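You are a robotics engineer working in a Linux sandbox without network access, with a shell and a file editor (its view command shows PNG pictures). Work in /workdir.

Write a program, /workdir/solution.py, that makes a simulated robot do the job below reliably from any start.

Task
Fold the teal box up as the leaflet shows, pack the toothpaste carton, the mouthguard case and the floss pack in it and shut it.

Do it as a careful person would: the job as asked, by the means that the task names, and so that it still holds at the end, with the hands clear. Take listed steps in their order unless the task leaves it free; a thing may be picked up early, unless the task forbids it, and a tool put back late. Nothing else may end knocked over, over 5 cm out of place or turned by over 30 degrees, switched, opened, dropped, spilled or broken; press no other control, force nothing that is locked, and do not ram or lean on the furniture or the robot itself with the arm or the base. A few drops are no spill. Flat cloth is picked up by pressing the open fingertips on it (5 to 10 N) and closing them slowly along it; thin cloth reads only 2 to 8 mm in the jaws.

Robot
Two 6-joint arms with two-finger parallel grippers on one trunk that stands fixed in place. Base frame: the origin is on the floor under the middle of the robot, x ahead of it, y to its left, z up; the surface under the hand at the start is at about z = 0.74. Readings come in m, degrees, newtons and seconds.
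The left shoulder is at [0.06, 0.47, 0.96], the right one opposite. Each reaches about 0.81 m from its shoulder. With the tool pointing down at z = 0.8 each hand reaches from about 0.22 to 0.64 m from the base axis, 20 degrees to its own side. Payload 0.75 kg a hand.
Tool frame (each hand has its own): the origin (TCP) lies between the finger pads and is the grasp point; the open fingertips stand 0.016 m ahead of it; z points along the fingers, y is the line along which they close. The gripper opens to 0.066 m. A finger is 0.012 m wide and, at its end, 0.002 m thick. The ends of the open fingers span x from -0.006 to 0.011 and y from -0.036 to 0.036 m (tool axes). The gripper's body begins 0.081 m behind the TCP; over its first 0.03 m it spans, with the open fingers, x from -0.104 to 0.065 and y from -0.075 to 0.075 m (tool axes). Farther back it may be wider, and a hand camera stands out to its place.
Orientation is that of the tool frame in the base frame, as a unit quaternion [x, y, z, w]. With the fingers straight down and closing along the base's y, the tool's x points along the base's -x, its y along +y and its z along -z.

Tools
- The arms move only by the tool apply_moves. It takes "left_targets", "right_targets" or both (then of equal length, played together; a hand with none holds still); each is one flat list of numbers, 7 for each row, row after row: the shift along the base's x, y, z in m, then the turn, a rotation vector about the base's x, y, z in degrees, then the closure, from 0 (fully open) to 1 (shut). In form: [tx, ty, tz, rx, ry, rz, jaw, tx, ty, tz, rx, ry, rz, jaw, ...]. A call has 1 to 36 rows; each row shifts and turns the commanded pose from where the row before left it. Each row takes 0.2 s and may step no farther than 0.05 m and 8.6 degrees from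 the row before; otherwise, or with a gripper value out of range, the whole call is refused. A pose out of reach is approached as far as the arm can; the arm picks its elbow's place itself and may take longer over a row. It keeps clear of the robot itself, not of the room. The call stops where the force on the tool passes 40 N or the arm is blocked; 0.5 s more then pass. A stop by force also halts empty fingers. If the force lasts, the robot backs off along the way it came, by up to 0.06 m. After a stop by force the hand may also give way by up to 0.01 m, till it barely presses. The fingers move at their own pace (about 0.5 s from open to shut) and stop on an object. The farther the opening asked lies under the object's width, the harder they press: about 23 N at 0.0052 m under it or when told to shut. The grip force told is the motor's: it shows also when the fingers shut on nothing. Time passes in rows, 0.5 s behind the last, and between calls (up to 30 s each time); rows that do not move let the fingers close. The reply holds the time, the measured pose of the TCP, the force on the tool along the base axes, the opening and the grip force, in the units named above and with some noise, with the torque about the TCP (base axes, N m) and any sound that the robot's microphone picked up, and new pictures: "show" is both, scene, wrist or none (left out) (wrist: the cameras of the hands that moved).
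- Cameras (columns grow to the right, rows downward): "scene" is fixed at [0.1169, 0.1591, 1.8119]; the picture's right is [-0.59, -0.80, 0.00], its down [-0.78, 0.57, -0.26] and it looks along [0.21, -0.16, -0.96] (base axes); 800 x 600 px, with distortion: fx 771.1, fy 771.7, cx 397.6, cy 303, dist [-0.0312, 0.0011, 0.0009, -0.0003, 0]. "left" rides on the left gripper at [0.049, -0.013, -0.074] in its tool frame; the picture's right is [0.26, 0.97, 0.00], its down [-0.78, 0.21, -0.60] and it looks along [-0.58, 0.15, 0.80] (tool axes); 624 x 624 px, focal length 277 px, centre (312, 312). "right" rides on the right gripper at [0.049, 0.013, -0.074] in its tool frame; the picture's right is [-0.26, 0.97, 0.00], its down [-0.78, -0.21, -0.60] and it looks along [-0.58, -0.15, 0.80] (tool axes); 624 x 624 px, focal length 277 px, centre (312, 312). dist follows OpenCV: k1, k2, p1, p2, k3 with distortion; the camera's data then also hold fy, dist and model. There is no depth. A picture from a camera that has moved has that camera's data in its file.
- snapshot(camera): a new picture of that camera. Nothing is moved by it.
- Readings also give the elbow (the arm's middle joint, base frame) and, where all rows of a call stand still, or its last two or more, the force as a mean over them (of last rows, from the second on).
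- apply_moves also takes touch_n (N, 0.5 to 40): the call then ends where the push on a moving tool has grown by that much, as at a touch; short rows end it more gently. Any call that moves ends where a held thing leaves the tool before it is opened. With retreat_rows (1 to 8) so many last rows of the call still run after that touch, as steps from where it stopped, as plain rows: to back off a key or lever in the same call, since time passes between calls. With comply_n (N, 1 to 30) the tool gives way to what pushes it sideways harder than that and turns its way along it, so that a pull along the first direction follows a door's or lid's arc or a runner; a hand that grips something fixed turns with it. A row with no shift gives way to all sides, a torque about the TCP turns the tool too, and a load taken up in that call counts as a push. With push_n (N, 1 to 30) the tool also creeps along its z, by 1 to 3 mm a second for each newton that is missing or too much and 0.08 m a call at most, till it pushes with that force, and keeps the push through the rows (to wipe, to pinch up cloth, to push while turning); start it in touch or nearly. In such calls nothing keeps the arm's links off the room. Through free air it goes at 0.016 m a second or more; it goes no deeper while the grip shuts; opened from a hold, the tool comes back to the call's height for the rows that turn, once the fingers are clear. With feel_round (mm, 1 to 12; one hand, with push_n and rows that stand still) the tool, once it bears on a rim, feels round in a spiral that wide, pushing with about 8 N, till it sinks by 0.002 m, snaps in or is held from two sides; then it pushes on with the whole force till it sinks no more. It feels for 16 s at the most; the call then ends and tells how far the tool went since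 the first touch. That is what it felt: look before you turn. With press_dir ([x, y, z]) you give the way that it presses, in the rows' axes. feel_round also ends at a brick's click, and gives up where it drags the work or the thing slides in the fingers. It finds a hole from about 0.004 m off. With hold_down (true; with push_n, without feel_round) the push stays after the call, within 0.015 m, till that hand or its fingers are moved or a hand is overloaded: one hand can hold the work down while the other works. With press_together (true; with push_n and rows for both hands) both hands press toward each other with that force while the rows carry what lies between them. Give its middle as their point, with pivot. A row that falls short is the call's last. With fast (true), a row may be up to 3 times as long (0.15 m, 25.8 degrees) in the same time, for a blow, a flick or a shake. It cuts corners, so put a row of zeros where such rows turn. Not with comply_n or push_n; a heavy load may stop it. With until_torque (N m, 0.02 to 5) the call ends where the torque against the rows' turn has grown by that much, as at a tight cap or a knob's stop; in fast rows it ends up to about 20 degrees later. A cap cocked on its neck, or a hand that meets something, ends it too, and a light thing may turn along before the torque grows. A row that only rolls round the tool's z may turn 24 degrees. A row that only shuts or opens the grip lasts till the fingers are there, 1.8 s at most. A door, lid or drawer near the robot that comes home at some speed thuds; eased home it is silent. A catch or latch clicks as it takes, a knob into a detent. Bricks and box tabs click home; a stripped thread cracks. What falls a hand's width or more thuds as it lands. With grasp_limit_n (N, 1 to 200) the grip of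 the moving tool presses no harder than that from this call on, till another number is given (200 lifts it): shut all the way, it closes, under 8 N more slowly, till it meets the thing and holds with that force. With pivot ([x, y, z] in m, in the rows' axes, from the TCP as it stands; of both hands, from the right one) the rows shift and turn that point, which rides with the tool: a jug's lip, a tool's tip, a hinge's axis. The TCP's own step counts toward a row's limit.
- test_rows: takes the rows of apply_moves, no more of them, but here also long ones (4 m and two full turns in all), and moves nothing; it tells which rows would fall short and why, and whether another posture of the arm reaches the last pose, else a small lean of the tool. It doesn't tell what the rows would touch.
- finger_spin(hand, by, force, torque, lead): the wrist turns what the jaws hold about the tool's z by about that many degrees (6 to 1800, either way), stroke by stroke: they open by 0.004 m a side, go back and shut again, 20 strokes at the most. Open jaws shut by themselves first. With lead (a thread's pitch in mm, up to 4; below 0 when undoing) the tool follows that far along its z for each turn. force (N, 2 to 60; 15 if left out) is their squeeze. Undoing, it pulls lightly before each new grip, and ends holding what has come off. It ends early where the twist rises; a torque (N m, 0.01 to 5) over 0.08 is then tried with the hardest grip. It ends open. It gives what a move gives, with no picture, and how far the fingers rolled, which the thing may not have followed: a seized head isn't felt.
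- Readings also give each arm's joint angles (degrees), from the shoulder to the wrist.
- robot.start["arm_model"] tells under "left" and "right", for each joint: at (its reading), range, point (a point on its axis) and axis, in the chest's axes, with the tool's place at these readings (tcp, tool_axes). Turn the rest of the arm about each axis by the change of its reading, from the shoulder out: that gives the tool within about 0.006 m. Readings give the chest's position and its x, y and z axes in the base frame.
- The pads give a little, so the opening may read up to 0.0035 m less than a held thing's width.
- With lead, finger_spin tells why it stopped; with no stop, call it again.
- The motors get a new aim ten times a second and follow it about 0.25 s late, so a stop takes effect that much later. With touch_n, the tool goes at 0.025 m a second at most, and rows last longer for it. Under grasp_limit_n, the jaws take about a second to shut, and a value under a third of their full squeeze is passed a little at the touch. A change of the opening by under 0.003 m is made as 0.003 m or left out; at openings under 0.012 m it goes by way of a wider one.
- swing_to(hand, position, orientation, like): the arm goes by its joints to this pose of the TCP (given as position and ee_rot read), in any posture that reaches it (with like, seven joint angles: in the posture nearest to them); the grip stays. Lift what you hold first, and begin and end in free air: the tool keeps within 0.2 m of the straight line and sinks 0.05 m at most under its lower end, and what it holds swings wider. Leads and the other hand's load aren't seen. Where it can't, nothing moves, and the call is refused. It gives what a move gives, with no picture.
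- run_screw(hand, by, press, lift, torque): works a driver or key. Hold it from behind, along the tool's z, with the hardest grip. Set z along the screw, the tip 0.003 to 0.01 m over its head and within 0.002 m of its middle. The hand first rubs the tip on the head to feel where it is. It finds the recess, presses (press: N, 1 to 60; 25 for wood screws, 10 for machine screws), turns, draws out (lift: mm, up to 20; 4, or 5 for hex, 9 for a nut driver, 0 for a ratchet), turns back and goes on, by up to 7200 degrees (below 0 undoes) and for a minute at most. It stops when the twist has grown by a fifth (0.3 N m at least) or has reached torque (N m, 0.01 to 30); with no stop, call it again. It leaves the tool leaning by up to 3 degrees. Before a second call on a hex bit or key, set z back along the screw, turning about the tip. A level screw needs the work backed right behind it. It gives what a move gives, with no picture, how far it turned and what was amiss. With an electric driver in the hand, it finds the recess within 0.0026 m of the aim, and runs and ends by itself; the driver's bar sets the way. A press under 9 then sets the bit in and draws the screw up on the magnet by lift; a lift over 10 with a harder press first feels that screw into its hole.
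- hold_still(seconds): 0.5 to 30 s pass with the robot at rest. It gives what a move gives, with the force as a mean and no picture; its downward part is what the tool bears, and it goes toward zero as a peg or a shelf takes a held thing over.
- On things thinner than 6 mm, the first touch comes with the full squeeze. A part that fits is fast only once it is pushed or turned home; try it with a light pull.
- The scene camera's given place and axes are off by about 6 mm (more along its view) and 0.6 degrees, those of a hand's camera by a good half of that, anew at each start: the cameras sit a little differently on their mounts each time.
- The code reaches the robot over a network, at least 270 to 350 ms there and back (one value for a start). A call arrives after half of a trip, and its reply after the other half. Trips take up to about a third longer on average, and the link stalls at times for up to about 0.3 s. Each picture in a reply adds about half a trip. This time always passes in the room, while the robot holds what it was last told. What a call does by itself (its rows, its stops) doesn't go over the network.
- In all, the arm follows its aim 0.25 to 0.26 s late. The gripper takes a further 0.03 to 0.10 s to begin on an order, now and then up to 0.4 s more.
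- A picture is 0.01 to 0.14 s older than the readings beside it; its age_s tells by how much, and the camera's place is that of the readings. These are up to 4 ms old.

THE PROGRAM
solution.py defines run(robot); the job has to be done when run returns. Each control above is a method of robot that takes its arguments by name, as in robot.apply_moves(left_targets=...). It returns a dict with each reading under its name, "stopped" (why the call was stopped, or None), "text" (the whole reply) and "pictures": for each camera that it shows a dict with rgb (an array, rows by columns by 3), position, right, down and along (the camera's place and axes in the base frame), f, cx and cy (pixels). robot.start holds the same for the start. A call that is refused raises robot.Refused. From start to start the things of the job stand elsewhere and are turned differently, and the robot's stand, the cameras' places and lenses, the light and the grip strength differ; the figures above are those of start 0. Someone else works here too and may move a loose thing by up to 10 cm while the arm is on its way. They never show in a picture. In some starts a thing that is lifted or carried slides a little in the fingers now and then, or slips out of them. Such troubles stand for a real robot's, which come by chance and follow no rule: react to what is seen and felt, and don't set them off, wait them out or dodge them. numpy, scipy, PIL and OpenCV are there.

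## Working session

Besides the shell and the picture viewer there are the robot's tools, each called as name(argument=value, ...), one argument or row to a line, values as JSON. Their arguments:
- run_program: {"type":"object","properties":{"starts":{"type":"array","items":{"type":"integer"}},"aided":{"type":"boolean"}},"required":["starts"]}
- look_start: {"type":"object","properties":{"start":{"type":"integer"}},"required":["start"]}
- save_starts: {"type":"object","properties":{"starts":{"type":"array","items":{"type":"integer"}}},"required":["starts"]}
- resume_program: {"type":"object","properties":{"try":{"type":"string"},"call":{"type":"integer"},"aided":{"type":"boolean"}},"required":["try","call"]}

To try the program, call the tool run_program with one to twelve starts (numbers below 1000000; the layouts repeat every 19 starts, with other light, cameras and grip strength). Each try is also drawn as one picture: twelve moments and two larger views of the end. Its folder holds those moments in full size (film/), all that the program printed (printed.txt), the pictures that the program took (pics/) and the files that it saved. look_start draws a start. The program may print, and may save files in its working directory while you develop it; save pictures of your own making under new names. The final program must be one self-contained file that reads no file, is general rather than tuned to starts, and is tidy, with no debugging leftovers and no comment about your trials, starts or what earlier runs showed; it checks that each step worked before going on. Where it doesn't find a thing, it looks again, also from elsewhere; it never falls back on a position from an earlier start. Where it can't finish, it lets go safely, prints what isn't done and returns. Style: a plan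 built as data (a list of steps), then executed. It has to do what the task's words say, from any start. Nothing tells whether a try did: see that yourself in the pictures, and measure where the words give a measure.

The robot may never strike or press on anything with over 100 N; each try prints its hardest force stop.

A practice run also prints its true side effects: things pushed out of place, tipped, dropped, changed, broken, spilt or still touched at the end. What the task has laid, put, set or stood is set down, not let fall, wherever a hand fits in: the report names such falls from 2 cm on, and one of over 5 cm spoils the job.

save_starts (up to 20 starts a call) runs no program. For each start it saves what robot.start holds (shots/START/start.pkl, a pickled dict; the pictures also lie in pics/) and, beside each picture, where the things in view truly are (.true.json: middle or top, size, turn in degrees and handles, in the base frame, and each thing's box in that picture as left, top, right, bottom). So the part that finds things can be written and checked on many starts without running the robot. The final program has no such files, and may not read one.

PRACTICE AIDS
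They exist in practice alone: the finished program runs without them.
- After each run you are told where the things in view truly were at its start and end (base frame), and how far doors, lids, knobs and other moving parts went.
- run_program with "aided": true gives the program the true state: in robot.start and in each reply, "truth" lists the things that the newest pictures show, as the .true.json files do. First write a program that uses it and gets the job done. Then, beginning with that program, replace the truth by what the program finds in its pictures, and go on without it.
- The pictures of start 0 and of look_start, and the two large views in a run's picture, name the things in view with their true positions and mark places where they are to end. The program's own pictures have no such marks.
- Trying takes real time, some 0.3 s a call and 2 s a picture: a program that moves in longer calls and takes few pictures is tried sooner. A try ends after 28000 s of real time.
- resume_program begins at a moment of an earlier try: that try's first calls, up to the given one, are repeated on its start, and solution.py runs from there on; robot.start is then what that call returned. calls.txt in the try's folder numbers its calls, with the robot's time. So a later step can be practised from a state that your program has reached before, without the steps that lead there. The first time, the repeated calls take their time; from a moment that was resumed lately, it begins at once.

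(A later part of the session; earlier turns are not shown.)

```bash
cd /workdir && cat src/c_track.py
```

```text
# ---------------------------------------------------------------- seeing

class Picture:
    def __init__(self, camera, data):
        self.camera, self.data, self.rgb = camera, data, data["rgb"]
        self.focal = np.array([data["f"], data.get("fy", data["f"])])
        self.centre = np.array([data["cx"], data["cy"]]) - 0.5
        given = np.column_stack([data["right"], data["down"], data["along"]])
        self.frame = placed(Rotation.from_matrix(given).as_matrix(), data["position"])
        smooth = cv2.GaussianBlur(self.rgb.astype(np.float32), (0, 0), 0.7)
        r, g, b = np.moveaxis(smooth, 2, 0)
        self.brightness = smooth.max(2)
        self.chroma = (g + b) / 2 - r
        strength = (np.minimum(g, b) - r) / (g + r + 20)
        self.teal = (np.clip((strength - 0.08) / 0.1, 0, 1) * (b < 1.3 * g) * (g < 1.5 * b)).astype(np.float32)
        dark = ((self.brightness < 62) & (self.teal < 0.5)).astype(np.uint8)
        dark = cv2.dilate(cv2.morphologyEx(dark, cv2.MORPH_OPEN, np.ones((7, 7))), np.ones((7, 7)))
        self.clear = 1 - dark.astype(np.float32)

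    def project(self, frame, points):
        local = (points - frame[:3, 3]) @ frame[:3, :3]
        x, y = np.moveaxis(local[..., :2] / np.maximum(local[..., 2:], 1e-3), -1, 0)
        k1, k2, p1, p2, k3 = self.data.get("dist", np.zeros(5))
        r = np.minimum(x * x + y * y, 2)
        gain = 1 + r * (k1 + r * (k2 + r * k3))
        bent = [x * gain + 2 * p1 * x * y + p2 * (r + 2 * x * x), y * gain + p1 * (r + 2 * y * y) + 2 * p2 * x * y]
        return np.stack(bent, -1) * self.focal + self.centre


def sample(image, pixels, order=1):
    return map_coordinates(image, np.moveaxis(pixels[..., ::-1], -1, 0), order=order)


def profiles(pixels, normals, span):
    """Offsets up to span, and the pixels along each normal in half steps, 3 px farther both ways."""
    steps = np.arange(-span - 3, span + 3.01, 0.5)
    return steps[6:-6], pixels[:, None] + normals[:, None] * steps[:, None]


def best_offsets(offsets, strength):
    """Where each row of edge strengths peaks, to a fraction of a pixel, and how high."""
    row = np.arange(len(strength))
    peak = np.argmax(strength * np.exp(-0.5 * (offsets / offsets[-1]) ** 2), 1)
    before, at, after = (strength[row, np.clip(peak + k, 0, len(offsets) - 1)] for k in (-1, 0, 1))
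    return offsets[peak] + 0.5 * np.clip((before - after) / (2 * (before - 2 * at + after) - 1e-6), -0.5, 0.5), at


def fit_mount(picture, width):
    """The hand camera's frame in the tool, found from the outline of the fingers."""
    points, along = [], []
    for s in (1, -1):
        for back in np.arange(2, 30, 1.5):
            points += [[8.72 + 0.207 * back, s * (width / 2 + 2.5 + 0.414 * back), 16 - back],
                       [-0.96 - 0.35 * back, s * (width / 2 + 0.094 * back), 16 - back]]
            along += [[0.207 * s, 0.414, -s], [0.35 * s, -0.094, s]]
        for x in np.linspace(0.5, 7.3, 10):
            points.append([x, s * width / 2, 16])
            along.append([s, 0, 0])
    points, along = np.array(points) / 1000, np.array(along)
    prior, change = np.repeat([0.003, 0.3], 3), np.zeros(6)

    def seen(at, change):
        return picture.project(nudged(MOUNT[picture.camera], change), at)

    for span in (24, 16, 10, 5, 3):
        pixels = seen(points, change)
        normals = unit(seen(points + along * 1e-4, change) - pixels)[:, ::-1] * [1, -1]
        offsets, line = profiles(pixels, normals, span)
        grey = sample(picture.brightness, line)
        found, strength = best_offsets(offsets, np.where(grey[:, :-12] < 70, grey[:, 8:-4] - grey[:, 4:-8], 0))
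        edges = pixels + normals * found[:, None]
        for _ in range(4):
            miss = np.sum((seen(points, change) - edges) * normals, 1)
            slope = np.column_stack([np.sum((seen(points, change + step) - edges) * normals, 1) - miss
                                     for step in np.diag(prior) / 100]) * 100
            weight = (strength > 15) / (1 + (5 * miss / span) ** 2)
            change -= prior * np.linalg.solve(slope.T @ (slope * weight[:, None]) + np.eye(6),
                                              slope.T @ (weight * miss) + change / prior)
    return nudged(MOUNT[picture.camera], change), np.mean((strength > 15) & (np.abs(miss) < 0.7))


POSE, ANGLES, SCENE = slice(0, 3), slice(3, 17), slice(35, 41)
JOINTS = {"left": slice(17, 23), "right": slice(26, 32)}
SHIFT = {"left": slice(23, 26), "right": slice(32, 35)}
HAND_BALLS = [((0, 0, -0.14), 0.06), ((-0.095, 0, -0.115), 0.05), ((0.045, 0, -0.09), 0.04),
              ((0, 0.045, -0.09), 0.045), ((0, -0.045, -0.09), 0.045), ((0, 0, -0.035), 0.03)]
JOINT_DOUBT = np.array([1.0, 1.5, 1.5, 2.0, 2.0, 2.0])


class Tracker:
    """A Kalman filter over the box's pose and creases and the errors of both arms and the scene camera."""

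    def __init__(self):
        arm = [*JOINT_DOUBT, 0.003, 0.003, 0.003]
        self.x = np.zeros(41)
        self.cov = np.diag(np.r_[0.02, 0.02, 5, np.full(14, 0.5), arm, arm, np.repeat([0.006, 0.6], 3)] ** 2)
        self.joints, self.width, self.mount = {}, dict.fromkeys(HANDS, OPEN), dict(MOUNT)
        self.random = np.random.default_rng(0)

    def angle(self, name):
        return self.x[2 + NAMES.index(name)]

    def doubt(self, name):
        i = 2 + NAMES.index(name)
        return np.sqrt(self.cov[i, i])

    def expect(self, name, angle, doubt):
        i = 2 + NAMES.index(name)
        self.cov[i], self.cov[:, i] = 0, 0
        self.x[i], self.cov[i, i] = angle, doubt ** 2

    def may_have_slid(self, millimetres):
        self.cov[POSE, POSE] += np.diag([millimetres / 1000, millimetres / 1000, millimetres / 3]) ** 2

    def arm_moved(self, hand, joints):
        travel = np.abs(joints - self.joints.get(hand, joints))
        self.cov[JOINTS[hand], JOINTS[hand]] += np.diag(0.005 * travel)
        self.cov[SHIFT[hand], SHIFT[hand]] += np.eye(3) * 1e-8 * travel.sum()
        self.joints[hand] = joints

    def frames(self, x=None):
        x = self.x if x is None else x
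        return panel_frames(x[POSE], x[ANGLES])

    def rim(self, x=None):
        frames = self.frames(x)
        return np.einsum("nij,nj->ni", frames[RIM_PANEL, :3, :3], RIM_POINT) + frames[RIM_PANEL, :3, 3]

    def tool(self, hand, joints=None, x=None):
        """The tool's true frame at these joint readings."""
        x = self.x if x is None else x
        tool = forward(hand, (self.joints[hand] if joints is None else joints) + x[JOINTS[hand]])[0]
        return placed(tool[:3, :3], tool[:3, 3] + x[SHIFT[hand]])

    def camera(self, picture, x=None):
        x = self.x if x is None else x
        if picture.camera == "scene":
            return nudged(picture.frame, x[SCENE])
        return self.tool(picture.camera, x=x) @ self.mount[picture.camera]

    def hidden(self, picture, eye, points):
        """Which points the robot's own arms or base plate hide."""
        rays = points - eye
        hidden = (picture.camera == "scene") & (eye[0] + rays[:, 0] * (0.84 - eye[2]) / rays[:, 2] < 0.185)
        for hand in HANDS:
            links = forward(hand, self.joints[hand] + self.x[JOINTS[hand]])[2][[0, 2, 3]]
            balls = [(c, 0.055) for a, b in zip(links, links[1:]) for c in np.linspace(a, b, 8)]
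            balls += [(apply(self.tool(hand), c), radius) for c, radius in HAND_BALLS]
            if hand == picture.camera:
                knuckles = [(0.017, side * (self.width[hand] / 2000 + 0.014), -0.043) for side in (1, -1)]
                balls = [(c, 0.017) for c in apply(self.tool(hand), knuckles)]
            for centre, radius in balls:
                nearest = np.clip(rays @ (centre - eye) / np.sum(rays * rays, 1), 0, 1)
                hidden |= np.linalg.norm(eye + rays * nearest[:, None] - centre, axis=1) < radius
        return hidden

    def edges(self, picture, x, probe=1.5, ignore=()):
        """The rim points at which teal should end: panel, point, pixel, outward normal and m per pixel."""
        frames, camera = self.frames(x), self.camera(picture, x)
        eye = camera[:3, 3]
        points = self.rim(x)
        along = np.einsum("nij,nj->ni", frames[RIM_PANEL, :3, :3], RIM_ALONG)
        pixels, depth = picture.project(camera, points), (points - eye) @ camera[:3, 2]
        keep = np.flatnonzero((depth > 0.02) & (sample(picture.clear, pixels) > 0.5) & ~np.isin(RIM_PANEL, ignore))
        keep = keep[~self.hidden(picture, eye, points[keep])]
        keep = keep[cast_rays(frames, eye, points[keep])[0] > 1 - 0.0005 / depth[keep]]
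        points, pixels, along = points[keep], pixels[keep], along[keep]
        tangents = picture.project(camera, points + along * 1e-4) - pixels
        normals = unit(tangents)[:, ::-1] * [1, -1]
        across = unit(np.cross(along, points - eye))
        rate = np.sum((picture.project(camera, points + across * 1e-4) - pixels) * normals, 1) / 1e-4
        across /= np.where(np.abs(rate) < 1, 1, rate)[:, None]
        ahead, behind = (cast_rays(frames, eye, points + s * probe * across)[1] for s in (1, -1))
        out = np.where(behind, 1, -1)[:, None]
        lit = np.cross(along, frames[RIM_PANEL[keep], :3, 2])[:, 2] > 0.3
        beyond, within = (cast_rays(frames, eye, points + px * out * across)[1] for px in (2.5 * probe, -4))
        use = (ahead != behind) & within & (lit | ~beyond)
        return RIM_PANEL[keep][use], points[use], pixels[use], (normals * out)[use], (across * out)[use]

    def slopes(self, picture, x, panels, points, across):
        """How many pixels each edge point moves outward for a change of each state."""
        frames, pull = self.frames(x), across / np.sum(across * across, 1, keepdims=True)

        def about(axis, pivot):
            return np.radians(np.sum(pull * np.cross(axis, points - pivot), 1))

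        slopes = np.zeros((len(points), 41))
        slopes[:, POSE] = np.column_stack([pull[:, :2], about(EZ, frames[0, :3, 3])])
        for i in range(1, len(NAMES)):
            slopes[:, 2 + i] = CARRIED_BY[panels, i] * about(frames[i, :3, :3] @ CREASE_AXIS[i],
                                                            apply(frames[i], CREASE_POINT[i]))
        hand = picture.camera
        if hand == "scene":
            eye = self.camera(picture, x)[:3, 3]
            slopes[:, SCENE] = -np.column_stack([pull, *(about(axis, eye) for axis in np.eye(3))])
        else:
            _, joint_axes, pivots = forward(hand, self.joints[hand] + x[JOINTS[hand]])
            slopes[:, JOINTS[hand]] = -np.column_stack(list(map(about, joint_axes, pivots + x[SHIFT[hand]])))
            slopes[:, SHIFT[hand]] = -pull
        return slopes

    @staticmethod
    def find_edges(picture, pixels, normals, span):
        """How far outward of each pixel the teal ends, and whether it does so within span."""
        offsets, line = profiles(pixels, normals, span)
        chroma, teal, clear = (sample(image, line) for image in (picture.chroma, picture.teal, picture.clear))
        faded = (teal[:, 9:-3] < 0.5) | (np.minimum(chroma[:, 7:-5], chroma[:, 9:-3]) < 0.55 * chroma[:, 2:-10])
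        ends = (teal[:, 2:-10] > 0.7) & faded & (clear[:, 8:-4] > 0.9)
        found, strength = best_offsets(offsets, (chroma[:, 4:-8] - chroma[:, 8:-4]) * ends)
        return found, strength > 6

    def align_roughly(self, picture, x, ignore):
        """A random search within the present doubt for the state that covers the teal best."""
        root = np.linalg.cholesky(self.cov + 1e-12 * np.eye(41))
        mean, spread = np.linalg.solve(root, x - self.x), np.eye(41) * 1.3
        for blur in (10, 6, 3):
            x = self.x + root @ mean
            panels, points, pixels, normals, across = (a[::2] for a in self.edges(picture, x, 4, ignore))
            if len(panels) < 10:
                break
            slopes = self.slopes(picture, x, panels, points, across) @ root
            basis = np.linalg.svd(slopes, full_matrices=False)[2][:8]
            cover = cv2.GaussianBlur((picture.teal - 0.5) * picture.clear, (0, 0), blur / 2)
            step, doubt = np.zeros(len(basis)), basis @ spread @ basis.T
            for _ in range(4):
                trials = np.vstack([step, self.random.multivariate_normal(step, doubt, 400)])
                moved = pixels + (trials @ (slopes @ basis.T).T)[..., None] * normals
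                score = (sample(cover, moved - blur * normals, 0) - sample(cover, moved + blur * normals, 0)).sum(1)
                best = trials[np.argsort(np.sum((mean + trials @ basis) ** 2, 1) - 2 * score)[:30]]
                step, doubt = best.mean(0), np.cov(best.T) + 0.15 * doubt
            mean, spread = mean + step @ basis, spread * 0.3
        return self.x + root @ mean

    def align(self, picture, x, spans, ignore=()):
        """Fit the edges; returns the state and its covariance."""
        cov = self.cov
        for span in spans:
            panels, points, pixels, normals, across = self.edges(picture, x, ignore=ignore)
            found, ok = self.find_edges(picture, pixels, normals, span)
            slopes = self.slopes(picture, x, panels, points, across)
            wanted = found + slopes @ (x - self.x)
            for _ in range(4):
                miss = wanted - slopes @ (x - self.x)
                weight = ok / (1 + (4 * miss / span) ** 2) / (1.5 + span / 4) ** 2
                cov = np.linalg.solve(np.eye(41) + self.cov @ slopes.T @ (slopes * weight[:, None]), self.cov)
                x = self.x + cov @ slopes.T @ (weight * wanted)
        return x, (cov + cov.T) / 2

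    def agreement(self, picture, x, span=2):
        """For each panel, how many of its edge points were found and how many were expected."""
        panels, _, pixels, normals, _ = self.edges(picture, x)
        ok = self.find_edges(picture, pixels, normals, span)[1]
        return np.bincount(panels, ok, len(NAMES)), np.bincount(panels, minlength=len(NAMES))

    def scan(self, picture, name, angles):
        """How well the picture agrees with each of these angles of a crease."""
        x, scores = self.x.copy(), []
        for x[2 + NAMES.index(name)] in angles:
            found, expected = self.agreement(picture, x)
            scores.append(np.sum(found - 0.5 * expected))
        return np.array(scores)

    def search(self, picture, turns):
        """Look for the box all over the table, turned by any of these angles from its last known yaw."""
        camera, cell = self.camera(picture), 0.004
        eye, pose = camera[:3, 3], self.x[POSE].copy()
        grid = np.stack(np.meshgrid(np.arange(-0.3, 1.1, cell), np.arange(-0.9, 0.9, cell)), -1)
        ground = np.concatenate([grid, np.full_like(grid[..., :1], TABLE)], -1)
        view = sample((picture.teal - 0.5) * picture.clear, picture.project(camera, ground))
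        view[self.hidden(picture, eye, ground.reshape(-1, 3)).reshape(view.shape)] = 0
        shape = np.zeros((181, 181), np.uint8)
        for frame, name in zip(self.frames(), NAMES):
            rays = apply(frame, [(x / 1000, y / 1000, 0) for x, y in PANELS[name][3]]) - eye
            shadow = eye[:2] + rays[:, :2] * (TABLE - eye[2]) / rays[:, 2:]
            cv2.fillConvexPoly(shape, np.int32(np.round((shadow - pose[:2]) / cell + 90)), 1)
        pattern = 2 * shape.astype(np.float32) - cv2.dilate(shape, np.ones((11, 11)))
        matches = []
        for angle in turns:
            turned = cv2.warpAffine(pattern, cv2.getRotationMatrix2D((90, 90), -float(angle), 1), (181, 181))
            _, score, _, (column, row) = cv2.minMaxLoc(cv2.matchTemplate(view, turned, cv2.TM_CCORR))
            matches.append((score, *grid[row + 90, column + 90], wrap(pose[2] + angle)))
        self.x[POSE] = max(matches)[1:]
        self.cov[POSE], self.cov[:, POSE] = 0, 0
        self.may_have_slid(10)

    def update(self, picture):
        """Take a picture in. Returns the share of the expected edges that it shows; a poor fit is dropped.

        Panels whose angle is in much doubt are left out."""
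        unsure = [i for i in range(1, len(NAMES)) if self.doubt(NAMES[i]) > 8]
        ignore = CARRIED_BY[:, unsure].any(1)
        x = self.align_roughly(picture, self.x, np.flatnonzero(ignore))
        x, cov = self.align(picture, x, (10, 6, 4, 3, 2), np.flatnonzero(ignore))
        found, expected = (counts[~ignore].sum() for counts in self.agreement(picture, x))
        share = found / max(expected, 40)
        if share >= 0.6:
            self.x, self.cov = x, cov
        return share
```

```bash
cd /workdir && cat src/c_work.py src/e_things.py; cat dev/build.py; cat dev/s.sh dev/st.sh; ls dev src
```

```text
def cuboid(xs, ys, zs):
    return np.array([(x, y, z) for x in xs for y in ys for z in zs]) / 1000


@dataclass
class Thing:
    """Something to pack: its size (mm), its hue, and its place in the box (X, Y and turn)."""
    name: str
    size: tuple
    hue: float
    place: tuple
    labelled: bool = True

    def outlines(self):
        """Points in its own axes whose hulls are its surroundings, its body, its colour and its white label."""
        x, y, z = np.multiply(self.size, (0.5, 0.5, 1))
        around = cuboid((-x - 6, x + 6), (-y - 6, y + 6), (0, z))
        if self.labelled:
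            return [around, cuboid((-x, x), (-y, y), (0, z)), cuboid((-x, x), (-y, y), (0.45 * z, z)),
                    cuboid((-x, x), (-y, -0.08 * y), (z,))]
        circle = np.column_stack([cos(np.arange(0, 360, 15)), sin(np.arange(0, 360, 15))])
        ring = np.sign(circle) * np.abs(circle) ** 0.6 * (x, y)
        body = np.array([(*(scale * point), level * z) for point in ring
                         for scale, level in ((0.9, 0.1), (1, 0.35), (1, 0.65), (0.85, 0.95))]) / 1000
        return [around, body, body]

    def footprint(self, pose):
        return apply(Spot(*pose).frame, self.outlines()[1])


TOOTHPASTE = Thing("toothpaste carton", (118, 34, 27), 358, (0, 42, 0))
MOUTHGUARD = Thing("mouthguard case", (70, 56, 25), 26, (24, -16, 90), labelled=False)
FLOSS = Thing("floss pack", (50, 46, 20), 132, (-42, -13, 0))
THINGS = (TOOTHPASTE, MOUTHGUARD, FLOSS)


class Finder:
    """Fits a thing's outline and colours to a picture."""

    def __init__(self, picture, camera, thing):
        self.picture, self.camera, self.thing, self.outlines = picture, camera, thing, thing.outlines()
        hue, self.saturation, self.value = cv2.split(cv2.cvtColor(picture.rgb.astype(np.float32), cv2.COLOR_RGB2HSV))
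        near = np.abs(wrap(hue - thing.hue)) < (24 if thing is FLOSS else 13)
        self.colour = (near & (self.saturation > 0.36) & (self.value > 35)).astype(np.uint8)

    def blobs(self):
        """The middles of the coloured patches of a fitting size, as points over the table."""
        patches = cv2.morphologyEx(self.colour, cv2.MORPH_CLOSE, np.ones((5, 5)))
        _, _, stats, middles = cv2.connectedComponentsWithStats(patches)
        for area, middle in zip(stats[1:, 4], middles[1:]):
            ray = self.camera[:3, :3] @ [*(middle - self.picture.centre) / self.picture.focal, 1]
            depth = (TABLE + self.thing.size[2] / 1000 - self.camera[2, 3]) / min(ray[2], -1e-3)
            x, y, _ = self.camera[:3, 3] + depth * ray
            share = area * (1000 * depth / self.picture.focal[0]) ** 2 / np.prod(self.thing.size[:2])
            if 0.12 < share < 3 and 0.12 < x < 0.68 and -0.65 < y < 0.3:
                yield x, y

    def fit(self, seeds):
        """The best pose near the seeds, and the share of the thing's colour that shows there."""
        nearby = cuboid(*[np.array([-1, 1]) * (self.thing.size[0] / 2 + 30)] * 2, (0, 30))
        corners = self.picture.project(self.camera, apply(Spot(*seeds[0]).frame, nearby))
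        low, high = np.clip([corners.min(0), corners.max(0)], 0, self.colour.shape[::-1]).astype(int)
        if min(high - low) < 12:
            return np.array(seeds[0]), 0
        zoom = 200 / max(high - low)
        colour, saturation, value, clear = (
            cv2.resize(image[low[1]:high[1], low[0]:high[0]].astype(np.float32), None, fx=zoom, fy=zoom)
            for image in (self.colour, self.saturation, self.value, np.maximum(self.picture.clear, self.colour)))
        ground = np.median(value[clear >= np.median(clear)])
        white = np.clip((value / ground - 1.05) / 0.25, -0.3, 0.7) * (saturation < 0.3)
        glare = (value > 240) * (1 - colour)
        gains = np.array([0 * colour, -0.5 * colour, 0.7 * colour, colour - 0.3 + 0.5 * glare, white - colour]) * clear

        def drawn(pose):
            canvas = np.zeros(colour.shape, np.uint8)
            for label, points in enumerate(self.outlines, 1):
                pixels = (self.picture.project(self.camera, apply(Spot(*pose).frame, points)) - low + 0.5) * zoom - 0.5
                cv2.fillConvexPoly(canvas, cv2.convexHull(np.int32(16 * pixels)), label, shift=4)
            return canvas

        def score(pose):
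            return np.take_along_axis(gains, drawn(pose)[None], 0).sum()

        def climb(pose, sizes):
            best = score(pose), tuple(pose)
            for size in sizes:
                last = None
                while best != last:
                    last = best
                    for step in size * np.vstack([np.diag([0.001, 0.001, 2]), -np.diag([0.001, 0.001, 2])]):
                        if (gain := score(best[1] + step)) > best[0]:
                            best = gain, tuple(best[1] + step)
            return best

        rough = sorted(climb(seed, (6,)) for seed in seeds)[-3:]
        pose = np.array(max(climb(pose, (3, 1.5, 0.7, 0.35)) for _, pose in rough)[1])
        canvas = drawn(pose)
        painted, hidden = colour[canvas == 3], np.maximum(1 - clear, 1.5 * glare)[canvas == 3]
        stray = colour[canvas == 1].sum()
        return pose, (painted.sum() - stray) / max(1, len(painted) - 0.5 * hidden.sum())

    def find(self, known=None):
        """The thing's pose (x, y, yaw), or None if it doesn't show."""
        if known is not None:
            pose, share = self.fit([known])
            if share > 0.5:
                return pose
        turns = range(0, 360 if self.thing.labelled else 180, 20)
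        fits = [self.fit([(x, y, yaw) for yaw in turns]) for x, y in self.blobs()]
        pose, share = max(fits, key=lambda fit: fit[1], default=(None, 0))
        return pose if share > 0.35 else None


# ---------------------------------------------------------------- the things to pack

HAND_CORNERS = np.vstack([cuboid((-35, 35), (-75, 0, 75), (-111, -78)), cuboid((-125, -30), (-25, 25), (-150, -85)),
                          cuboid((30, 67), (-28, 28), (-105, -72)), cuboid((-15, 30), (-58, 58), (-43,))])
LOOKOUTS = [(0.33, -0.3), (0.46, -0.33), (0.33, -0.08), (0.44, -0.14)]
SIDINGS = [(0.53, -0.39, 90), (0.42, -0.44, 0), (0.3, -0.33, 90), (0.52, -0.51, 0), (0.54, -0.3, 0)]


def sight(rig, camera, thing):
    """Look for a thing with one camera, and note its place if it shows."""
    rig.look(camera)
    pose = Finder(rig.seen, rig.tracker.camera(rig.seen), thing).find(rig.places.get(thing.name))
    if pose is not None:
        rig.places[thing.name] = pose
    note_thing(rig, camera, thing, pose)
    return pose is not None


def locate(rig, thing):
    """Find a thing from above or, failing that, with the right hand's camera."""
    rig.park(*HANDS)
    if sight(rig, "scene", thing):
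        return
    last_seen = [np.clip(rig.places[thing.name][:2], (0.3, -0.5), (0.46, -0.12))] if thing.name in rig.places else []
    for x, y in last_seen + LOOKOUTS:
        rig.travel(right=Way(np.array([x, y, TABLE + 0.2]), DOWN, OPEN))
        if sight(rig, "right", thing):
            return
    raise Trouble(f"the {thing.name} is not in sight")


def grasp(pose, leaning, up=0, opening=None, back=0):
    """The fingertips on both sides of a thing whose pose is (x, y, heading), the hand leaning along and across it."""
    along = lean(-leaning[0], leaning[1])
    height = 7 + 22 * abs(sin(leaning[1])) + up
    return Spot(*pose)(height * EZ + back * along / along[2], axes(along, EY), opening)


def strain(arm, way):
    """How near a way brings the joints to their ends, and the hand to the table, the robot or what stands behind."""
    joints = arm.posture(way)
    x, _, z = apply(forward(arm.hand, joints)[0], HAND_CORNERS).T
    behind = max(0.51, way.position[0] + 0.05)
    room = 1000 * np.min([z - TABLE - 0.015, x - 0.135, np.maximum(x - 0.18, z - 0.833),
                          (behind - x) * cos(31) + (z - TABLE) * sin(31)])
    play = np.r_[joints - JOINT_LOW, JOINT_HIGH - joints, joints[4] - 15, joints[2] - 40].min()
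    return 6 * max(0, 14 - room) + 12 * max(0, 5 - play) + max(0, abs(joints[5]) - 100)


def choose_grasp(rig, thing, goals):
    """The easiest leaning of the hand, its turn against the thing, and its place and heading at one of the goals."""
    arm, pose, choices = rig.arms["right"], rig.places[thing.name], []
    variety = np.random.default_rng(rig.attempt)
    for leaning in ((along, across) for along in range(-14, 43, 7) for across in (0, -6, 6, -12, 12, -20, 20)):
        takes = [(turned, max(strain(arm, grasp(pose + EZ * turned, leaning, up)) for up in (0, 40)))
                 for turned in range(0, 360, 90 if thing.size[0] < OPEN - 10 else 180)]
        puts = [(goal + EZ * turned, 8 * rank + strain(arm, grasp(goal + EZ * turned, leaning)))
                for rank, goal in enumerate(goals) for turned in (0, 180)]
        cost = abs(leaning[0]) + abs(leaning[1]) * (1 + thing.size[1] / 25) + variety.uniform(0, 40 * rig.attempt)
        choices += [(cost + take[1] + put[1] + swing / 30, leaning, take[0], put[0]) for take in takes for put in puts
                    if (swing := abs(wrap(put[0][2] - pose[2] - take[0]))) < 135]
    return min(choices, key=lambda choice: choice[0])[1:]


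def carry(rig, thing, goals, height):
    """Pick a thing up and set it down at one of the goals (x, y, heading), passing so high over the table."""
    arm, top = rig.arms["right"], thing.size[2] + 3
    for _ in range(2):
        leaning, take, end = choose_grasp(rig, thing, goals())
        rig.travel(right=grasp(rig.places[thing.name] + EZ * take, leaning, top, OPEN, 115 - top))
        if not sight(rig, "right", thing):
            raise Trouble(f"the {thing.name} is not where it was")
    pose, width = rig.places[thing.name], thing.size[take % 180 == 0]
    note(rig, f"grasp {thing.name} {leaning} {take} {end}")
    for back in (35, 0):
        rig.move(step=15, right=[grasp(pose + EZ * take, leaning, top, min(OPEN, width + 20), back)])
        if not sight(rig, "right", thing) or np.abs(wrap(rig.places[thing.name] - pose) * [50, 50, 0.07]).max() > 1:
            raise Trouble(f"the {thing.name} has moved")
        pose = rig.places[thing.name]
    rig.move(step=12, right=[grasp(pose + EZ * take, leaning, up) for up in (top, 0)])
    rig.grip("right", 0, 8)
    note(rig, f"holds {arm.width:.1f} {arm.squeeze}")
    if not 0.7 * width < arm.width < width + 6:
        raise Trouble(f"the {thing.name} is not between the fingers")
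    floor = 3 * (height > 50)
    rig.move(step=20, degrees=6, holding=True, right=[grasp(pose + EZ * take, leaning, height), grasp(end, leaning, height)])
    if arm.width < 0.7 * width:
        raise Trouble(f"the {thing.name} has slipped out")
    rig.move(step=10, holding=True, right=[grasp(end, leaning, floor - 1)])
    note(rig, f"down {arm.width:.1f} {arm.squeeze} lag {(grasp(end, leaning, floor - 1).position - arm.here().position) * 1000}")
    rig.grip("right", min(OPEN, arm.width + 10))
    rig.move(step=15, right=[grasp(end, leaning, 62), grasp(end, leaning, 85, OPEN)])
    rig.places[thing.name] = end - EZ * take
    if not sight(rig, "right", thing):
        raise Trouble(f"the {thing.name} is not where it was put")


def is_aside(thing, pose):
    x, y, _ = thing.footprint(pose).T
    return np.all((0.24 < x) & (x < 0.59) & (y < np.where((0.335 < x) & (x < 0.475), -0.385, -0.26)))


def set_aside(rig, thing, height=40):
    """Move a thing out of the way of the blank and the hands, to where it is easy to take."""
    for other in THINGS:
        if other is thing or other.name not in rig.places:
            locate(rig, other)
    if is_aside(thing, rig.places[thing.name]):
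        return
    others = np.vstack([[*other.footprint(rig.places[other.name]), rig.places[other.name]]
                        for other in THINGS if other is not thing])[:, :2]
    free = [siding for siding in np.array(SIDINGS) if is_aside(thing, siding) and
            np.linalg.norm(others[:, None] - [*thing.footprint(siding)[:, :2], siding[:2]], axis=2).min() > 0.035]
    if not free:
        raise Trouble(f"there is no room to put the {thing.name} aside")
    note(rig, f"free {len(free)}")
    carry(rig, thing, lambda: free, height)


def place_in_box(rig, thing):
    box = rig.box()
    return np.array([*box((*thing.place[:2], 0), DOWN).position[:2], box.pose[2] + thing.place[2]])


def is_packed(rig, thing):
    x, y, _ = rig.box().local(thing.footprint(rig.places[thing.name])).T
    astray = np.linalg.norm((rig.places[thing.name] - place_in_box(rig, thing))[:2])
    return astray < 0.012 and np.abs(x).max() < 78 and -60 < y.min() and y.max() < 73


def pack(rig, thing):
    find_box(rig)
    locate(rig, thing)
    if not is_packed(rig, thing):
        leaning = choose_grasp(rig, thing, [place_in_box(rig, thing)])[0]
        if max(map(abs, leaning)) > 14:
            set_aside(rig, thing, 72)
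        carry(rig, thing, lambda: [place_in_box(rig, thing)], 72)
    if not is_packed(rig, thing):
        raise Trouble(f"the {thing.name} is not in its place in the box")
"""build.py [--from RUN STEP [AS]] [--last N] [--watch]"""
import sys,glob,pickle,zlib,base64
a=sys.argv[1:]; src=''.join(open(f).read() for f in sorted(glob.glob('/workdir/src/?_*.py')))
res=None
if '--from' in a:
    i=a.index('--from'); d=sorted(glob.glob(f'/workdir/runs/{a[i+1]}*'))[0]; k=int(a[i+2]); calls,st=pickle.load(open(d+'/marks.pkl','rb'))[k]
    if len(a)>i+3 and a[i+3].isdigit(): k=int(a[i+3])
    res=base64.b64encode(zlib.compress(pickle.dumps((k,calls,st)))).decode(); print('resume',d.split('/')[-1],'call',calls)
last=int(a[a.index('--last')+1]) if '--last' in a else None
open('/workdir/solution.py','w').write(src+f'\nRESUME={res!r}\nLAST={last}\nWATCH={"--watch" in a}\nTRIES={1 if "--once" in a else 3}\n'+open('/workdir/dev/harness.py').read())
#!/bin/bash
# s.sh run : troubles and last step of each start
for d in /workdir/runs/$1*; do echo "## $(basename $d) $(grep '^==' $d/notes.txt | tail -1 | cut -c1-60) $(tail -1 $d/notes.txt | cut -c1-${E:-60})"
awk '/^==/{s=$2} /TROUBLE|Error|thud/{print "  s" s, $0}' $d/notes.txt | sed -E "s/stopped in row ([0-9]+) \((l|r)[a-z]* hand\): the force[^[]*/FORCE \2\1 /; s/TROUBLE //; s/'//g; s/ +/ /g" | cut -c1-${W:-130}; done
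#!/bin/bash
# st.sh run step : the notes of one step
sed -n "/^== $2 /,/^== $(($2+1)) /p" /workdir/runs/$1*/notes.txt | sed -E 's/\[ *0\.[0-9]+ +-?0\.[0-9]+ +-?[0-9]+\. +0\. +\]//; s/ +/ /g; s/\[ /[/g' | grep -v -E "${X:-^$}" | cut -c1-${W:-120}
dev:
an.py
arm.py
base0.py
build.py
c.py
cal1.py
cal2.py
cal3.py
cal4.py
cal_004_start17.pkl
cl.py
dry.py
f.py
fing.py
fing2.py
fit0.py
fr.py
fr2.py
harness.py
it0.py
it1.py
it2.py
it3.py
it4.py
kin.py
lg.py
lib0.py
m.sh
model.py
mont.py
n.sh
ov.py
p1.py
p2.py
p3.py
p4.py
p5.py
p6.py
p7.py
p8.py
p9.py
pic.py
rect0.py
s.sh
sc1.py
sc2.py
st.sh
stiff.py
sub.py
t1.py
t2.py
t3.py
t4.py
t5.py
tk.py
top.py
w1.py

src:
a_head.py
b_box.py
c_track.py
c_work.py
d_rig.py
e_steps.py
e_things.py
f_plan.py
```

```bash
cd /workdir && cat dev/harness.py dev/sub.py dev/c.py dev/f.py dev/fr.py dev/fr2.py dev/pic.py dev/lg.py; cat dev/dry.py
```

```text
# ---- dev harness
import pickle, base64, copy, zlib, traceback
_notes=open('notes.txt','w')
_print=print
def print(*a): _print(*a,file=_notes,flush=True)
np.set_printoptions(precision=3, suppress=True, linewidth=200)
TRUE={'left side':'near side','right side':'far side','left front ear':'near front ear','right front ear':'far front ear','left back ear':'near back ear','right back ear':'far back ear','front wall':'front wall','wall top':'wall top','inner wall':'inner wall','back wall':'back wall','lid':'lid','left lid wing':'near wing','right lid wing':'far wing','lid flap':'flap'}
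SHORT=dict(zip(NAMES[1:],'ns fs nfe ffe nbe fbe front top inner back lid nw fw flap'.split()))
def truth_of(things):
    T={t['name']:t for t in things}
    ang={TRUE[n[9:]]:t['now'] for n,t in T.items() if n[9:] in TRUE}
    b=T.get('teal box')
    return (np.array([*b['centre'][:2],b['yaw'],b['tilt']]) if b else None),ang
def state_of(rig):
    return copy.deepcopy(dict(tracker=rig.tracker.__dict__,arms={h:{k:v for k,v in a.__dict__.items() if k!='tracker'} for h,a in rig.arms.items()},
        rest={k:v for k,v in rig.__dict__.items() if k not in('robot','tracker','arms','reply','log','marks','calls','seen','known')}))
def restore(rig,st):
    rig.tracker.__dict__.update(st['tracker']); rig.__dict__.update(st['rest'])
    for h,a in rig.arms.items(): a.__dict__.update(st['arms'][h])
_last={}
class DevRig(Rig):
    def __init__(s,robot):
        super().__init__(robot); s.log=[('start',robot.start,None)]; s.marks={}; s.calls=0; s.known={}
    def call(s,control,**a):
        before=state_of(s); r=super().call(control,**a); s.calls+=1; r['args']=(control,a); s.log.append((s.calls,r,before))
        txt=r['text']; s.known.update(truth_of(r.get('truth') or [])[1])
        if r.get('stopped'): print(s.calls,'STOP',r['stopped'][:150])
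        if 'out of reach' in txt: print(s.calls,'REACH',txt.split('out of reach')[1].split('\n')[0][35:])
        if r.get('heard'): print(s.calls,'HEARD',r['heard'])
        return r
    def move(s,*a,**k):
        if WATCH: k['options']={**(k.get('options') or {}),'show':'wrist'} if k.get('pressing') else k.get('options')
        ok=super().move(*a,**k)
        if k.get('pressing') and WATCH and getattr(s,'loud',True):
            for h in HANDS:
                if h in k:
                    arm=s.arms[h]; print(f'  {s.calls} {h[0]} err',(s.box().frame[:3,:3].T@(arm.here().position-arm.way_at(arm.goal).position)*1000).round(1),'F',arm.force.round().astype(int),f'w={arm.width:.1f} f={s.reply[h+"_finger_force"]}',s.tell())
        return ok
    def tell(s,est=False):
        r=s.reply
        p,a=truth_of(r.get('truth') or []); out=''; a=s.known
        if p is not None: out+=(f'd{((s.tracker.x[POSE]-p[:3])*[1000,1000,1]).round(1)}' if est else f'{p}')
        for n in NAMES[1:]:
            if n in a and (abs(a[n]-_last.get(n,0))>1.5 or est and abs(s.tracker.angle(n)-a[n])>4 and s.tracker.doubt(n)<8): out+=f' {SHORT[n]}={a[n]:.0f}'+(f'({s.tracker.angle(n):.0f})' if est and abs(s.tracker.angle(n)-a[n])>1.5 else '')
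        if not est: _last.update({n:v for n,v in a.items() if abs(v-_last.get(n,0))>1.5})
        return out
def note(rig,text): 'press' in text and not WATCH or print(' ',rig.calls,text,rig.tell())
def note_thing(rig,camera,thing,pose):
    t=[t for t in rig.reply.get('truth') or [] if t['name']==thing.name]
    if pose is None or not t: return print(' ',rig.calls,camera,thing.name[:5],None if pose is None else pose.round(3))
    t=t[0]; m=1 if thing.labelled else 2
    print(' ',rig.calls,camera,thing.name[:5],pose.round(3),'d',((pose[:2]-t['centre'][:2])*1000).round(),round(wrap(m*(pose[2]-t['yaw']))/m),*(['tilt',t['tilt']] if t['tilt'] else []))
ATTEMPTS=TRIES
def note_trouble(rig,e): print(' ',rig.calls,'TROUBLE',str(e)[:80],[t.name for t in traceback.extract_tb(e.__traceback__)][1:4],rig.tell())
_update=Tracker.update
def run(robot):
    rig=DevRig(robot); first=0
    def update(t,p):
        sh=_update(t,p); e=rig.tell(True)
        if WATCH or sh<0.85 or '(' in e: print(f'  {rig.calls} see {p.camera} {sh:.2f}',e)
        return sh
    Tracker.update=update
    if RESUME:
        first,rig.calls,st=pickle.loads(zlib.decompress(base64.b64decode(RESUME))); restore(rig,st)
        if 'left_position' in robot.start:
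            for a in rig.arms.values(): a.read(robot.start)
    try:
        for i,(words,*step) in list(enumerate(PLAN))[first:LAST]:
            rig.marks[i]=(rig.calls,state_of(rig)); print(f"== {i} {words} call {rig.calls} t={rig.reply.get('time_s')}")
            if carry_out(rig,*step): print('FAILED'); return
        rig.marks[i+1]=(rig.calls,state_of(rig)); print(f"== {i+1} END call {rig.calls}",rig.tracker.x[POSE])
    except Exception: traceback.print_exc(file=_notes,limit=-2); _notes.flush()
    finally:
        pickle.dump(rig.marks,open('marks.pkl','wb')); pickle.dump(rig.log,open('log.pkl','wb'))
def sub(path,*pairs):
    path='/workdir/'+path; s=open(path).read()
    for a,b in pairs:
        assert s.count(a)==1,(path,a,s.count(a))
        s=s.replace(a,b)
    open(path,'w').write(s)
def cut(path,a,b,new):
    path='/workdir/'+path; s=open(path).read(); assert s.count(a)==1,a
    i=s.index(a); j=s.index(b,i) if b else len(s); open(path,'w').write(s[:i]+new+s[j:])
"""c.py run first last [hand]: calls in brief"""
import sys,glob,pickle,numpy as np
np.set_printoptions(precision=3,suppress=True,linewidth=200)
L=pickle.load(open(sorted(glob.glob(f'/workdir/runs/{sys.argv[1]}*'))[0]+'/log.pkl','rb'))
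for n,r,st in L[1:]:
    if int(sys.argv[2])<=n<=int(sys.argv[3]):
        c,a=r['args']
        for h in ('left','right'):
            if h+'_targets' in a:
                T=np.reshape(a[h+'_targets'],(-1,7))
                print(n,h[0],len(T),'rows p',np.array(r[h+'_position']),'q',np.round(np.delete(r[h+'_joint angles'],2)).astype(int),'F',np.round(r[h+'_contact_force']).astype(int),'w',round(r[h+'_grip_width']*1000,1),(r['stopped'] or '')[:45])
                if len(sys.argv)>4: print((T*[1000,1000,1000,1,1,1,1]).round(1)[:int(sys.argv[4])])
"""f.py run first last hand: per call width, finger force, true angles"""
import sys,glob,pickle,numpy as np
np.set_printoptions(precision=1,suppress=True,linewidth=200)
L=pickle.load(open(sorted(glob.glob(f'/workdir/runs/{sys.argv[1]}*'))[0]+'/log.pkl','rb')); h=sys.argv[4]; want=sys.argv[5].split(',')
for n,r,st in L[1:]:
    if int(sys.argv[2])<=n<=int(sys.argv[3]) and h+'_grip_width' in r:
        T={t['name'][9:]:t.get('now') for t in r.get('truth') or []}
        print(n,f"w={r[h+'_grip_width']*1000:.1f} f={r[h+'_finger_force']}",'p',np.array(r[h+'_position'])*1000,'F',np.round(r[h+'_contact_force']),[T.get(k) for k in want])
"""fr.py run first last hand : reading, push, slack force, lag"""
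import sys,glob,pickle
for f in sorted(glob.glob('/workdir/src/?_*.py')): exec(open(f).read())
np.set_printoptions(precision=0,suppress=True,linewidth=200)
L=pickle.load(open(sorted(glob.glob(f'/workdir/runs/{sys.argv[1]}*'))[0]+'/log.pkl','rb')); h=sys.argv[4]
for n,r,st in L[1:]:
    if int(sys.argv[2])<=n<=int(sys.argv[3]) and h+'_position' in r:
        a=st['arms'][h]; q=np.array(r[h+'_joint angles'])[[0,1,3,4,5,6]]*JOINT_SIGN[h]
        tip=lambda q: apply(forward(h,q)[0],FINGERTIP)
        print(n,'F',np.array(r[h+'_contact_force']),'push',a['push'],'slack',(a['slack']/DEAD_BAND*9).round().astype(int),'lag',1000*(tip(a['goal'])-tip(q)),(a['goal']-q).round().astype(int)[3:],f"w={r[h+'_grip_width']*1000:.0f}",'STOP'*bool(r['stopped']))
import sys,glob,pickle
for f in sorted(glob.glob('/workdir/src/?_*.py')): exec(open(f).read())
np.set_printoptions(precision=1,suppress=True,linewidth=200)
def pred(h,q,tau,push):
    tool,ax,pts=forward(h,q); J=np.hstack([np.cross(ax,tool[:3,3]-pts),ax])
    return -push-np.linalg.lstsq(J,tau,rcond=0.02)[0][:3]
for d in sorted(glob.glob('/workdir/runs/052*')):
    L=pickle.load(open(d+'/log.pkl','rb')); R=[];D=[];last={}; free=[]
    for n,r,st in L[1:]:
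        c,a=r['args']
        for h in HANDS:
            if h+'_targets' in a and not r['stopped']:
                A=st['arms'][h]; p=pred(h,A['goal'],STIFFNESS*A['slack'],A['push']); F=np.array(r[h+'_contact_force']); res=F-p
                if np.linalg.norm(A['push'])>11:
                    R.append(np.linalg.norm(F)-np.linalg.norm(p))
                    if h in last: D.append(np.linalg.norm(F)-np.linalg.norm(p+last[h]))
                if not A['push'].any() and len(a[h+'_targets'])>21 and np.linalg.norm(p)>10: free.append(F@p/(p@p))
                last[h]=res
    if R: print(d[-8:],len(R),'err',np.percentile(R,[5,50,95,100]),'with residual',np.percentile(D,[5,50,95,100]),'free',np.percentile(free,[25,50,75]).round(2).tolist())
"""pic.py cols height  run:call:cam[:l,t,r,b] ...  (cam l/r/s; run may be left out to repeat)"""
import sys,glob,pickle,cv2,numpy as np
sys.path.insert(0,'/workdir/dev')
from mont import mont
import os
if os.path.exists('/workdir/v/a.png'): os.remove('/workdir/v/a.png')
logs={};ims=[];labs=[];run=None;crop={}
for a in sys.argv[3:]:
    p=a.split(':'); run=p[0] or run; cam={'l':'left','r':'right','s':'scene'}[p[2]]
    if run not in logs: logs[run]=pickle.load(open(sorted(glob.glob(f'/workdir/runs/{run}*'))[0]+'/log.pkl','rb'))
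    if len(p)>3: crop[cam]=[int(v) for v in p[3].split(',')]
    for n in p[1].split(','):
        r=[e for e in logs[run] if str(e[0])==n][0][1]; im=r['pictures'][cam]['rgb'][...,::-1]
        if cam in crop: c=crop[cam]; im=im[c[1]:c[3],c[0]:c[2]]
        ims.append(im.copy()); labs.append(f'{run} {n}')
mont(ims,'/workdir/v/a.png',int(sys.argv[1]),int(sys.argv[2]),labs)
import sys,glob,pickle,re,copy
for f in sorted(glob.glob('/workdir/src/?_*.py')): exec(open(f).read())
np.set_printoptions(precision=1,suppress=True,linewidth=200)
TRUE={'left side':'near side','right side':'far side','left front ear':'near front ear','right front ear':'far front ear','left back ear':'near back ear','right back ear':'far back ear','front wall':'front wall','wall top':'wall top','inner wall':'inner wall','back wall':'back wall','lid':'lid','left lid wing':'near wing','right lid wing':'far wing','lid flap':'flap'}
def runs(p): return sorted(glob.glob(f'/workdir/runs/{p}*'))
def calls(d):
    """n, step, reply, state before, true angles so far, true box"""
    L=pickle.load(open(d+'/log.pkl','rb')); M=sorted((c,k) for k,(c,_) in pickle.load(open(d+'/marks.pkl','rb')).items()); known={}; box=None
    for n,r,st in L[1:]:
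        for t in r.get('truth') or []:
            if t['name'][9:] in TRUE: known[TRUE[t['name'][9:]]]=t['now']
            if t['name']=='teal box': box=t
        yield n,max([k for c,k in M if c<n],default=-1),r,st,dict(known),box
def tracker(st):
    T=Tracker(); T.__dict__.update(copy.deepcopy(st['tracker'])); return T
"""kinematic dry run: perfect robot, no pictures; reports limits and clearances"""
import sys,glob,itertools
for f in sorted(glob.glob('/workdir/src/?_*.py')): exec(open(f).read())
np.set_printoptions(precision=3, suppress=True, linewidth=200)
BOXES=[(-35,35,-75,75,-111,-78),(-30,30,-38,38,-150,-111),(-125,-30,-25,25,-150,-85),(30,67,-28,28,-105,-72),(-35,35,-35,35,-235,-150)]
def cloud():
    P=[]
    for b in BOXES:
        g=np.array(list(itertools.product(*[np.linspace(b[2*i],b[2*i+1],max(2,int((b[2*i+1]-b[2*i])/12)+1)) for i in range(3)])))
        P.append(g[np.any([(g[:,i]==b[2*i])|(g[:,i]==b[2*i+1]) for i in range(3)],0)])
    return np.vstack(P)/1000
BODY=cloud()
from scipy.spatial import cKDTree
class Fake:
    class Refused(Exception): pass
    def __init__(s):
        s.q={'left':np.array([-51.8,16.3,78.8,0,85.5,-51.8]),'right':np.array([29,16.6,81.3,0,82.8,28.9])}; s.w={h:0.066 for h in HANDS}; s.t=0; s.worst={}; s.start=s.rep(); s.tag=''
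    def rep(s):
        r={"truth":None,"heard":"click","stopped":None,'text':'','time_s':s.t}
        for h in HANDS:
            r[h+'_joint angles']=np.insert(s.q[h]*JOINT_SIGN[h],2,0); r[h+'_position']=forward(h,s.q[h])[0][:3,3]; r[h+'_grip_width']=max(s.w[h],s.least); r[h+'_contact_force']=[0,0,0]; r[h+'_finger_force']=10
        return r
    def note(s,k,v,lim):
        if v<lim and v<s.worst.get(k,(1e9,))[0]: s.worst[k]=(round(float(v),1),s.n)
    n=0; hold=None; lid=None; least=0.003
    def apply_moves(s,left_targets=None,right_targets=None,**kw):
        T={h:np.reshape(v,(-1,7)) for h,v in zip(HANDS,(left_targets,right_targets)) if v is not None}; s.n+=1
        for i in range(len(next(iter(T.values())))):
            s.t+=0.2
            for h in T:
                f=nudged(forward(h,s.q[h])[0],T[h][i,:6]); q=inverse(h,f,s.q[h]); s.note(h[0]+' jump',-np.abs(q-s.q[h]).max(),-20); s.q[h]=q; pinch=kw.get('grasp_limit_n') in (8,12) and T[h][i,6]<1; s.w[h]=s.w[h] if pinch or (s.hold==T[h][i,6]) else 0.066*(1-T[h][i,6]); s.hold=T[h][i,6] if pinch or s.hold==T[h][i,6] else None
                for j in range(6): s.note(f'{h[0]} q{j+1}',min(q[j]-JOINT_LOW[j],JOINT_HIGH[j]-q[j]),4)
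                s.note(h[0]+' sing',abs(q[4]),12)
            P={h:apply(forward(h,s.q[h])[0],BODY) for h in HANDS}
            s.note('hands',cKDTree(P['left']).query(P['right'])[0].min()*1000,40)
            A={h:np.linspace(*forward(h,s.q[h])[2][[2,3]],12) for h in HANDS}
            s.note('forearm',min(cKDTree(P[a]).query(A[b])[0].min() for a,b in (HANDS,HANDS[::-1]))*1000-40,40)
            x=s.rig.tracker.x.copy()
            if s.lid is not None: x[[12,13,16]]=s.lid
            F=s.rig.tracker.frames(x); last=i==len(next(iter(T.values())))-1
            for h in T:
                p=P[h]; s.note(h[0]+' table',(p[:,2].min()-TABLE)*1000,15)
                s.note(h[0]+' plate',np.maximum(p[:,0]-0.18,p[:,2]-0.833).min()*1000,15)
                s.note(h[0]+' leaflet',((0.51-p[:,0])*cos(31)+(p[:,2]-TABLE)*sin(31)).min()*1000,15)
                for k in range(1,15):
                    if (F[k][2,2]<0.95 or F[k][2,3]>TABLE+0.01) and (k<10 or last or s.lid is None):
                        l=(p-F[k][:3,3])@F[k][:3,:3]; s.note(f'{h[0]} {NAMES[k]}',(l@PLANES[k,:,:3].T-PLANES[k,:,3]).max(1).min()*1000,10)
        s.t+=0.85
        if kw.get('grasp_limit_n')==14 and right_targets and right_targets[-1]==1: s.w['right']=0.009
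        return s.rep()
    def hold_still(s,seconds): s.t+=seconds; return s.rep()
STIFFNESS=STIFFNESS*1e6; DEAD_BAND=DEAD_BAND*0; SAG=SAG*0
def look(rig,cam):
    for n in NAMES[1:]: rig.tracker.expect(n,rig.tracker.angle(n),1)
    return 1
Rig.look=look; Rig.picture=lambda *a: None
def find_box(rig,*a,**k): rig.park(*HANDS); look(rig,0)
def note(*a): pass
Rig.bear=lambda *a: None
def truth_of(a): return None,{}
def measure(rig,name,*a):
    rig.park(*HANDS); rig.tracker.expect(name,90,1); return 40 if name=='back wall' else 120
Rig.press=lambda s,**w: s.move(step=4,pressing=True,**{h:[v] for h,v in w.items()})
_on_lid=on_lid
def on_lid(rig,name,point,back,lid,flap=55):
    fake.lid=(back,lid,flap); return _on_lid(rig,name,point,back,lid,flap)
def note_thing(*a): pass
START={'toothpaste carton':(0.43,-0.11,1),'mouthguard case':(0.39,-0.28,-67),'floss pack':(0.48,-0.01,-10)}
def sight(rig,camera,thing):
    rig.places.setdefault(thing.name,np.array(START[thing.name],float)); fake.least=thing.size[1]/1000; return True
_hold=hold_down
def hold_down(*a,**k):
    fake.least=0.003; return _hold(*a,**k)
fake=Fake(); rig=Rig(fake); fake.rig=rig; rig.tracker.x[POSE]=0.35,0.2,-20
def go(steps,quiet=0):
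    for i,(_,place,f,*a) in enumerate(steps):
        fake.worst={}; fake.n=0; fake.lid=None; fake.least=0.003
        if place: slide_box(rig,place)
        if f is get_ready: rig.park(*HANDS)
        else: f(rig,*a)
        if i>=quiet: print(i,f.__name__,getattr(a[0],'name','') if a else '',f't={fake.t:.0f}',fake.worst)
if __name__=='__main__': go(PLAN,int(sys.argv[1]) if len(sys.argv)>1 else 0)
```

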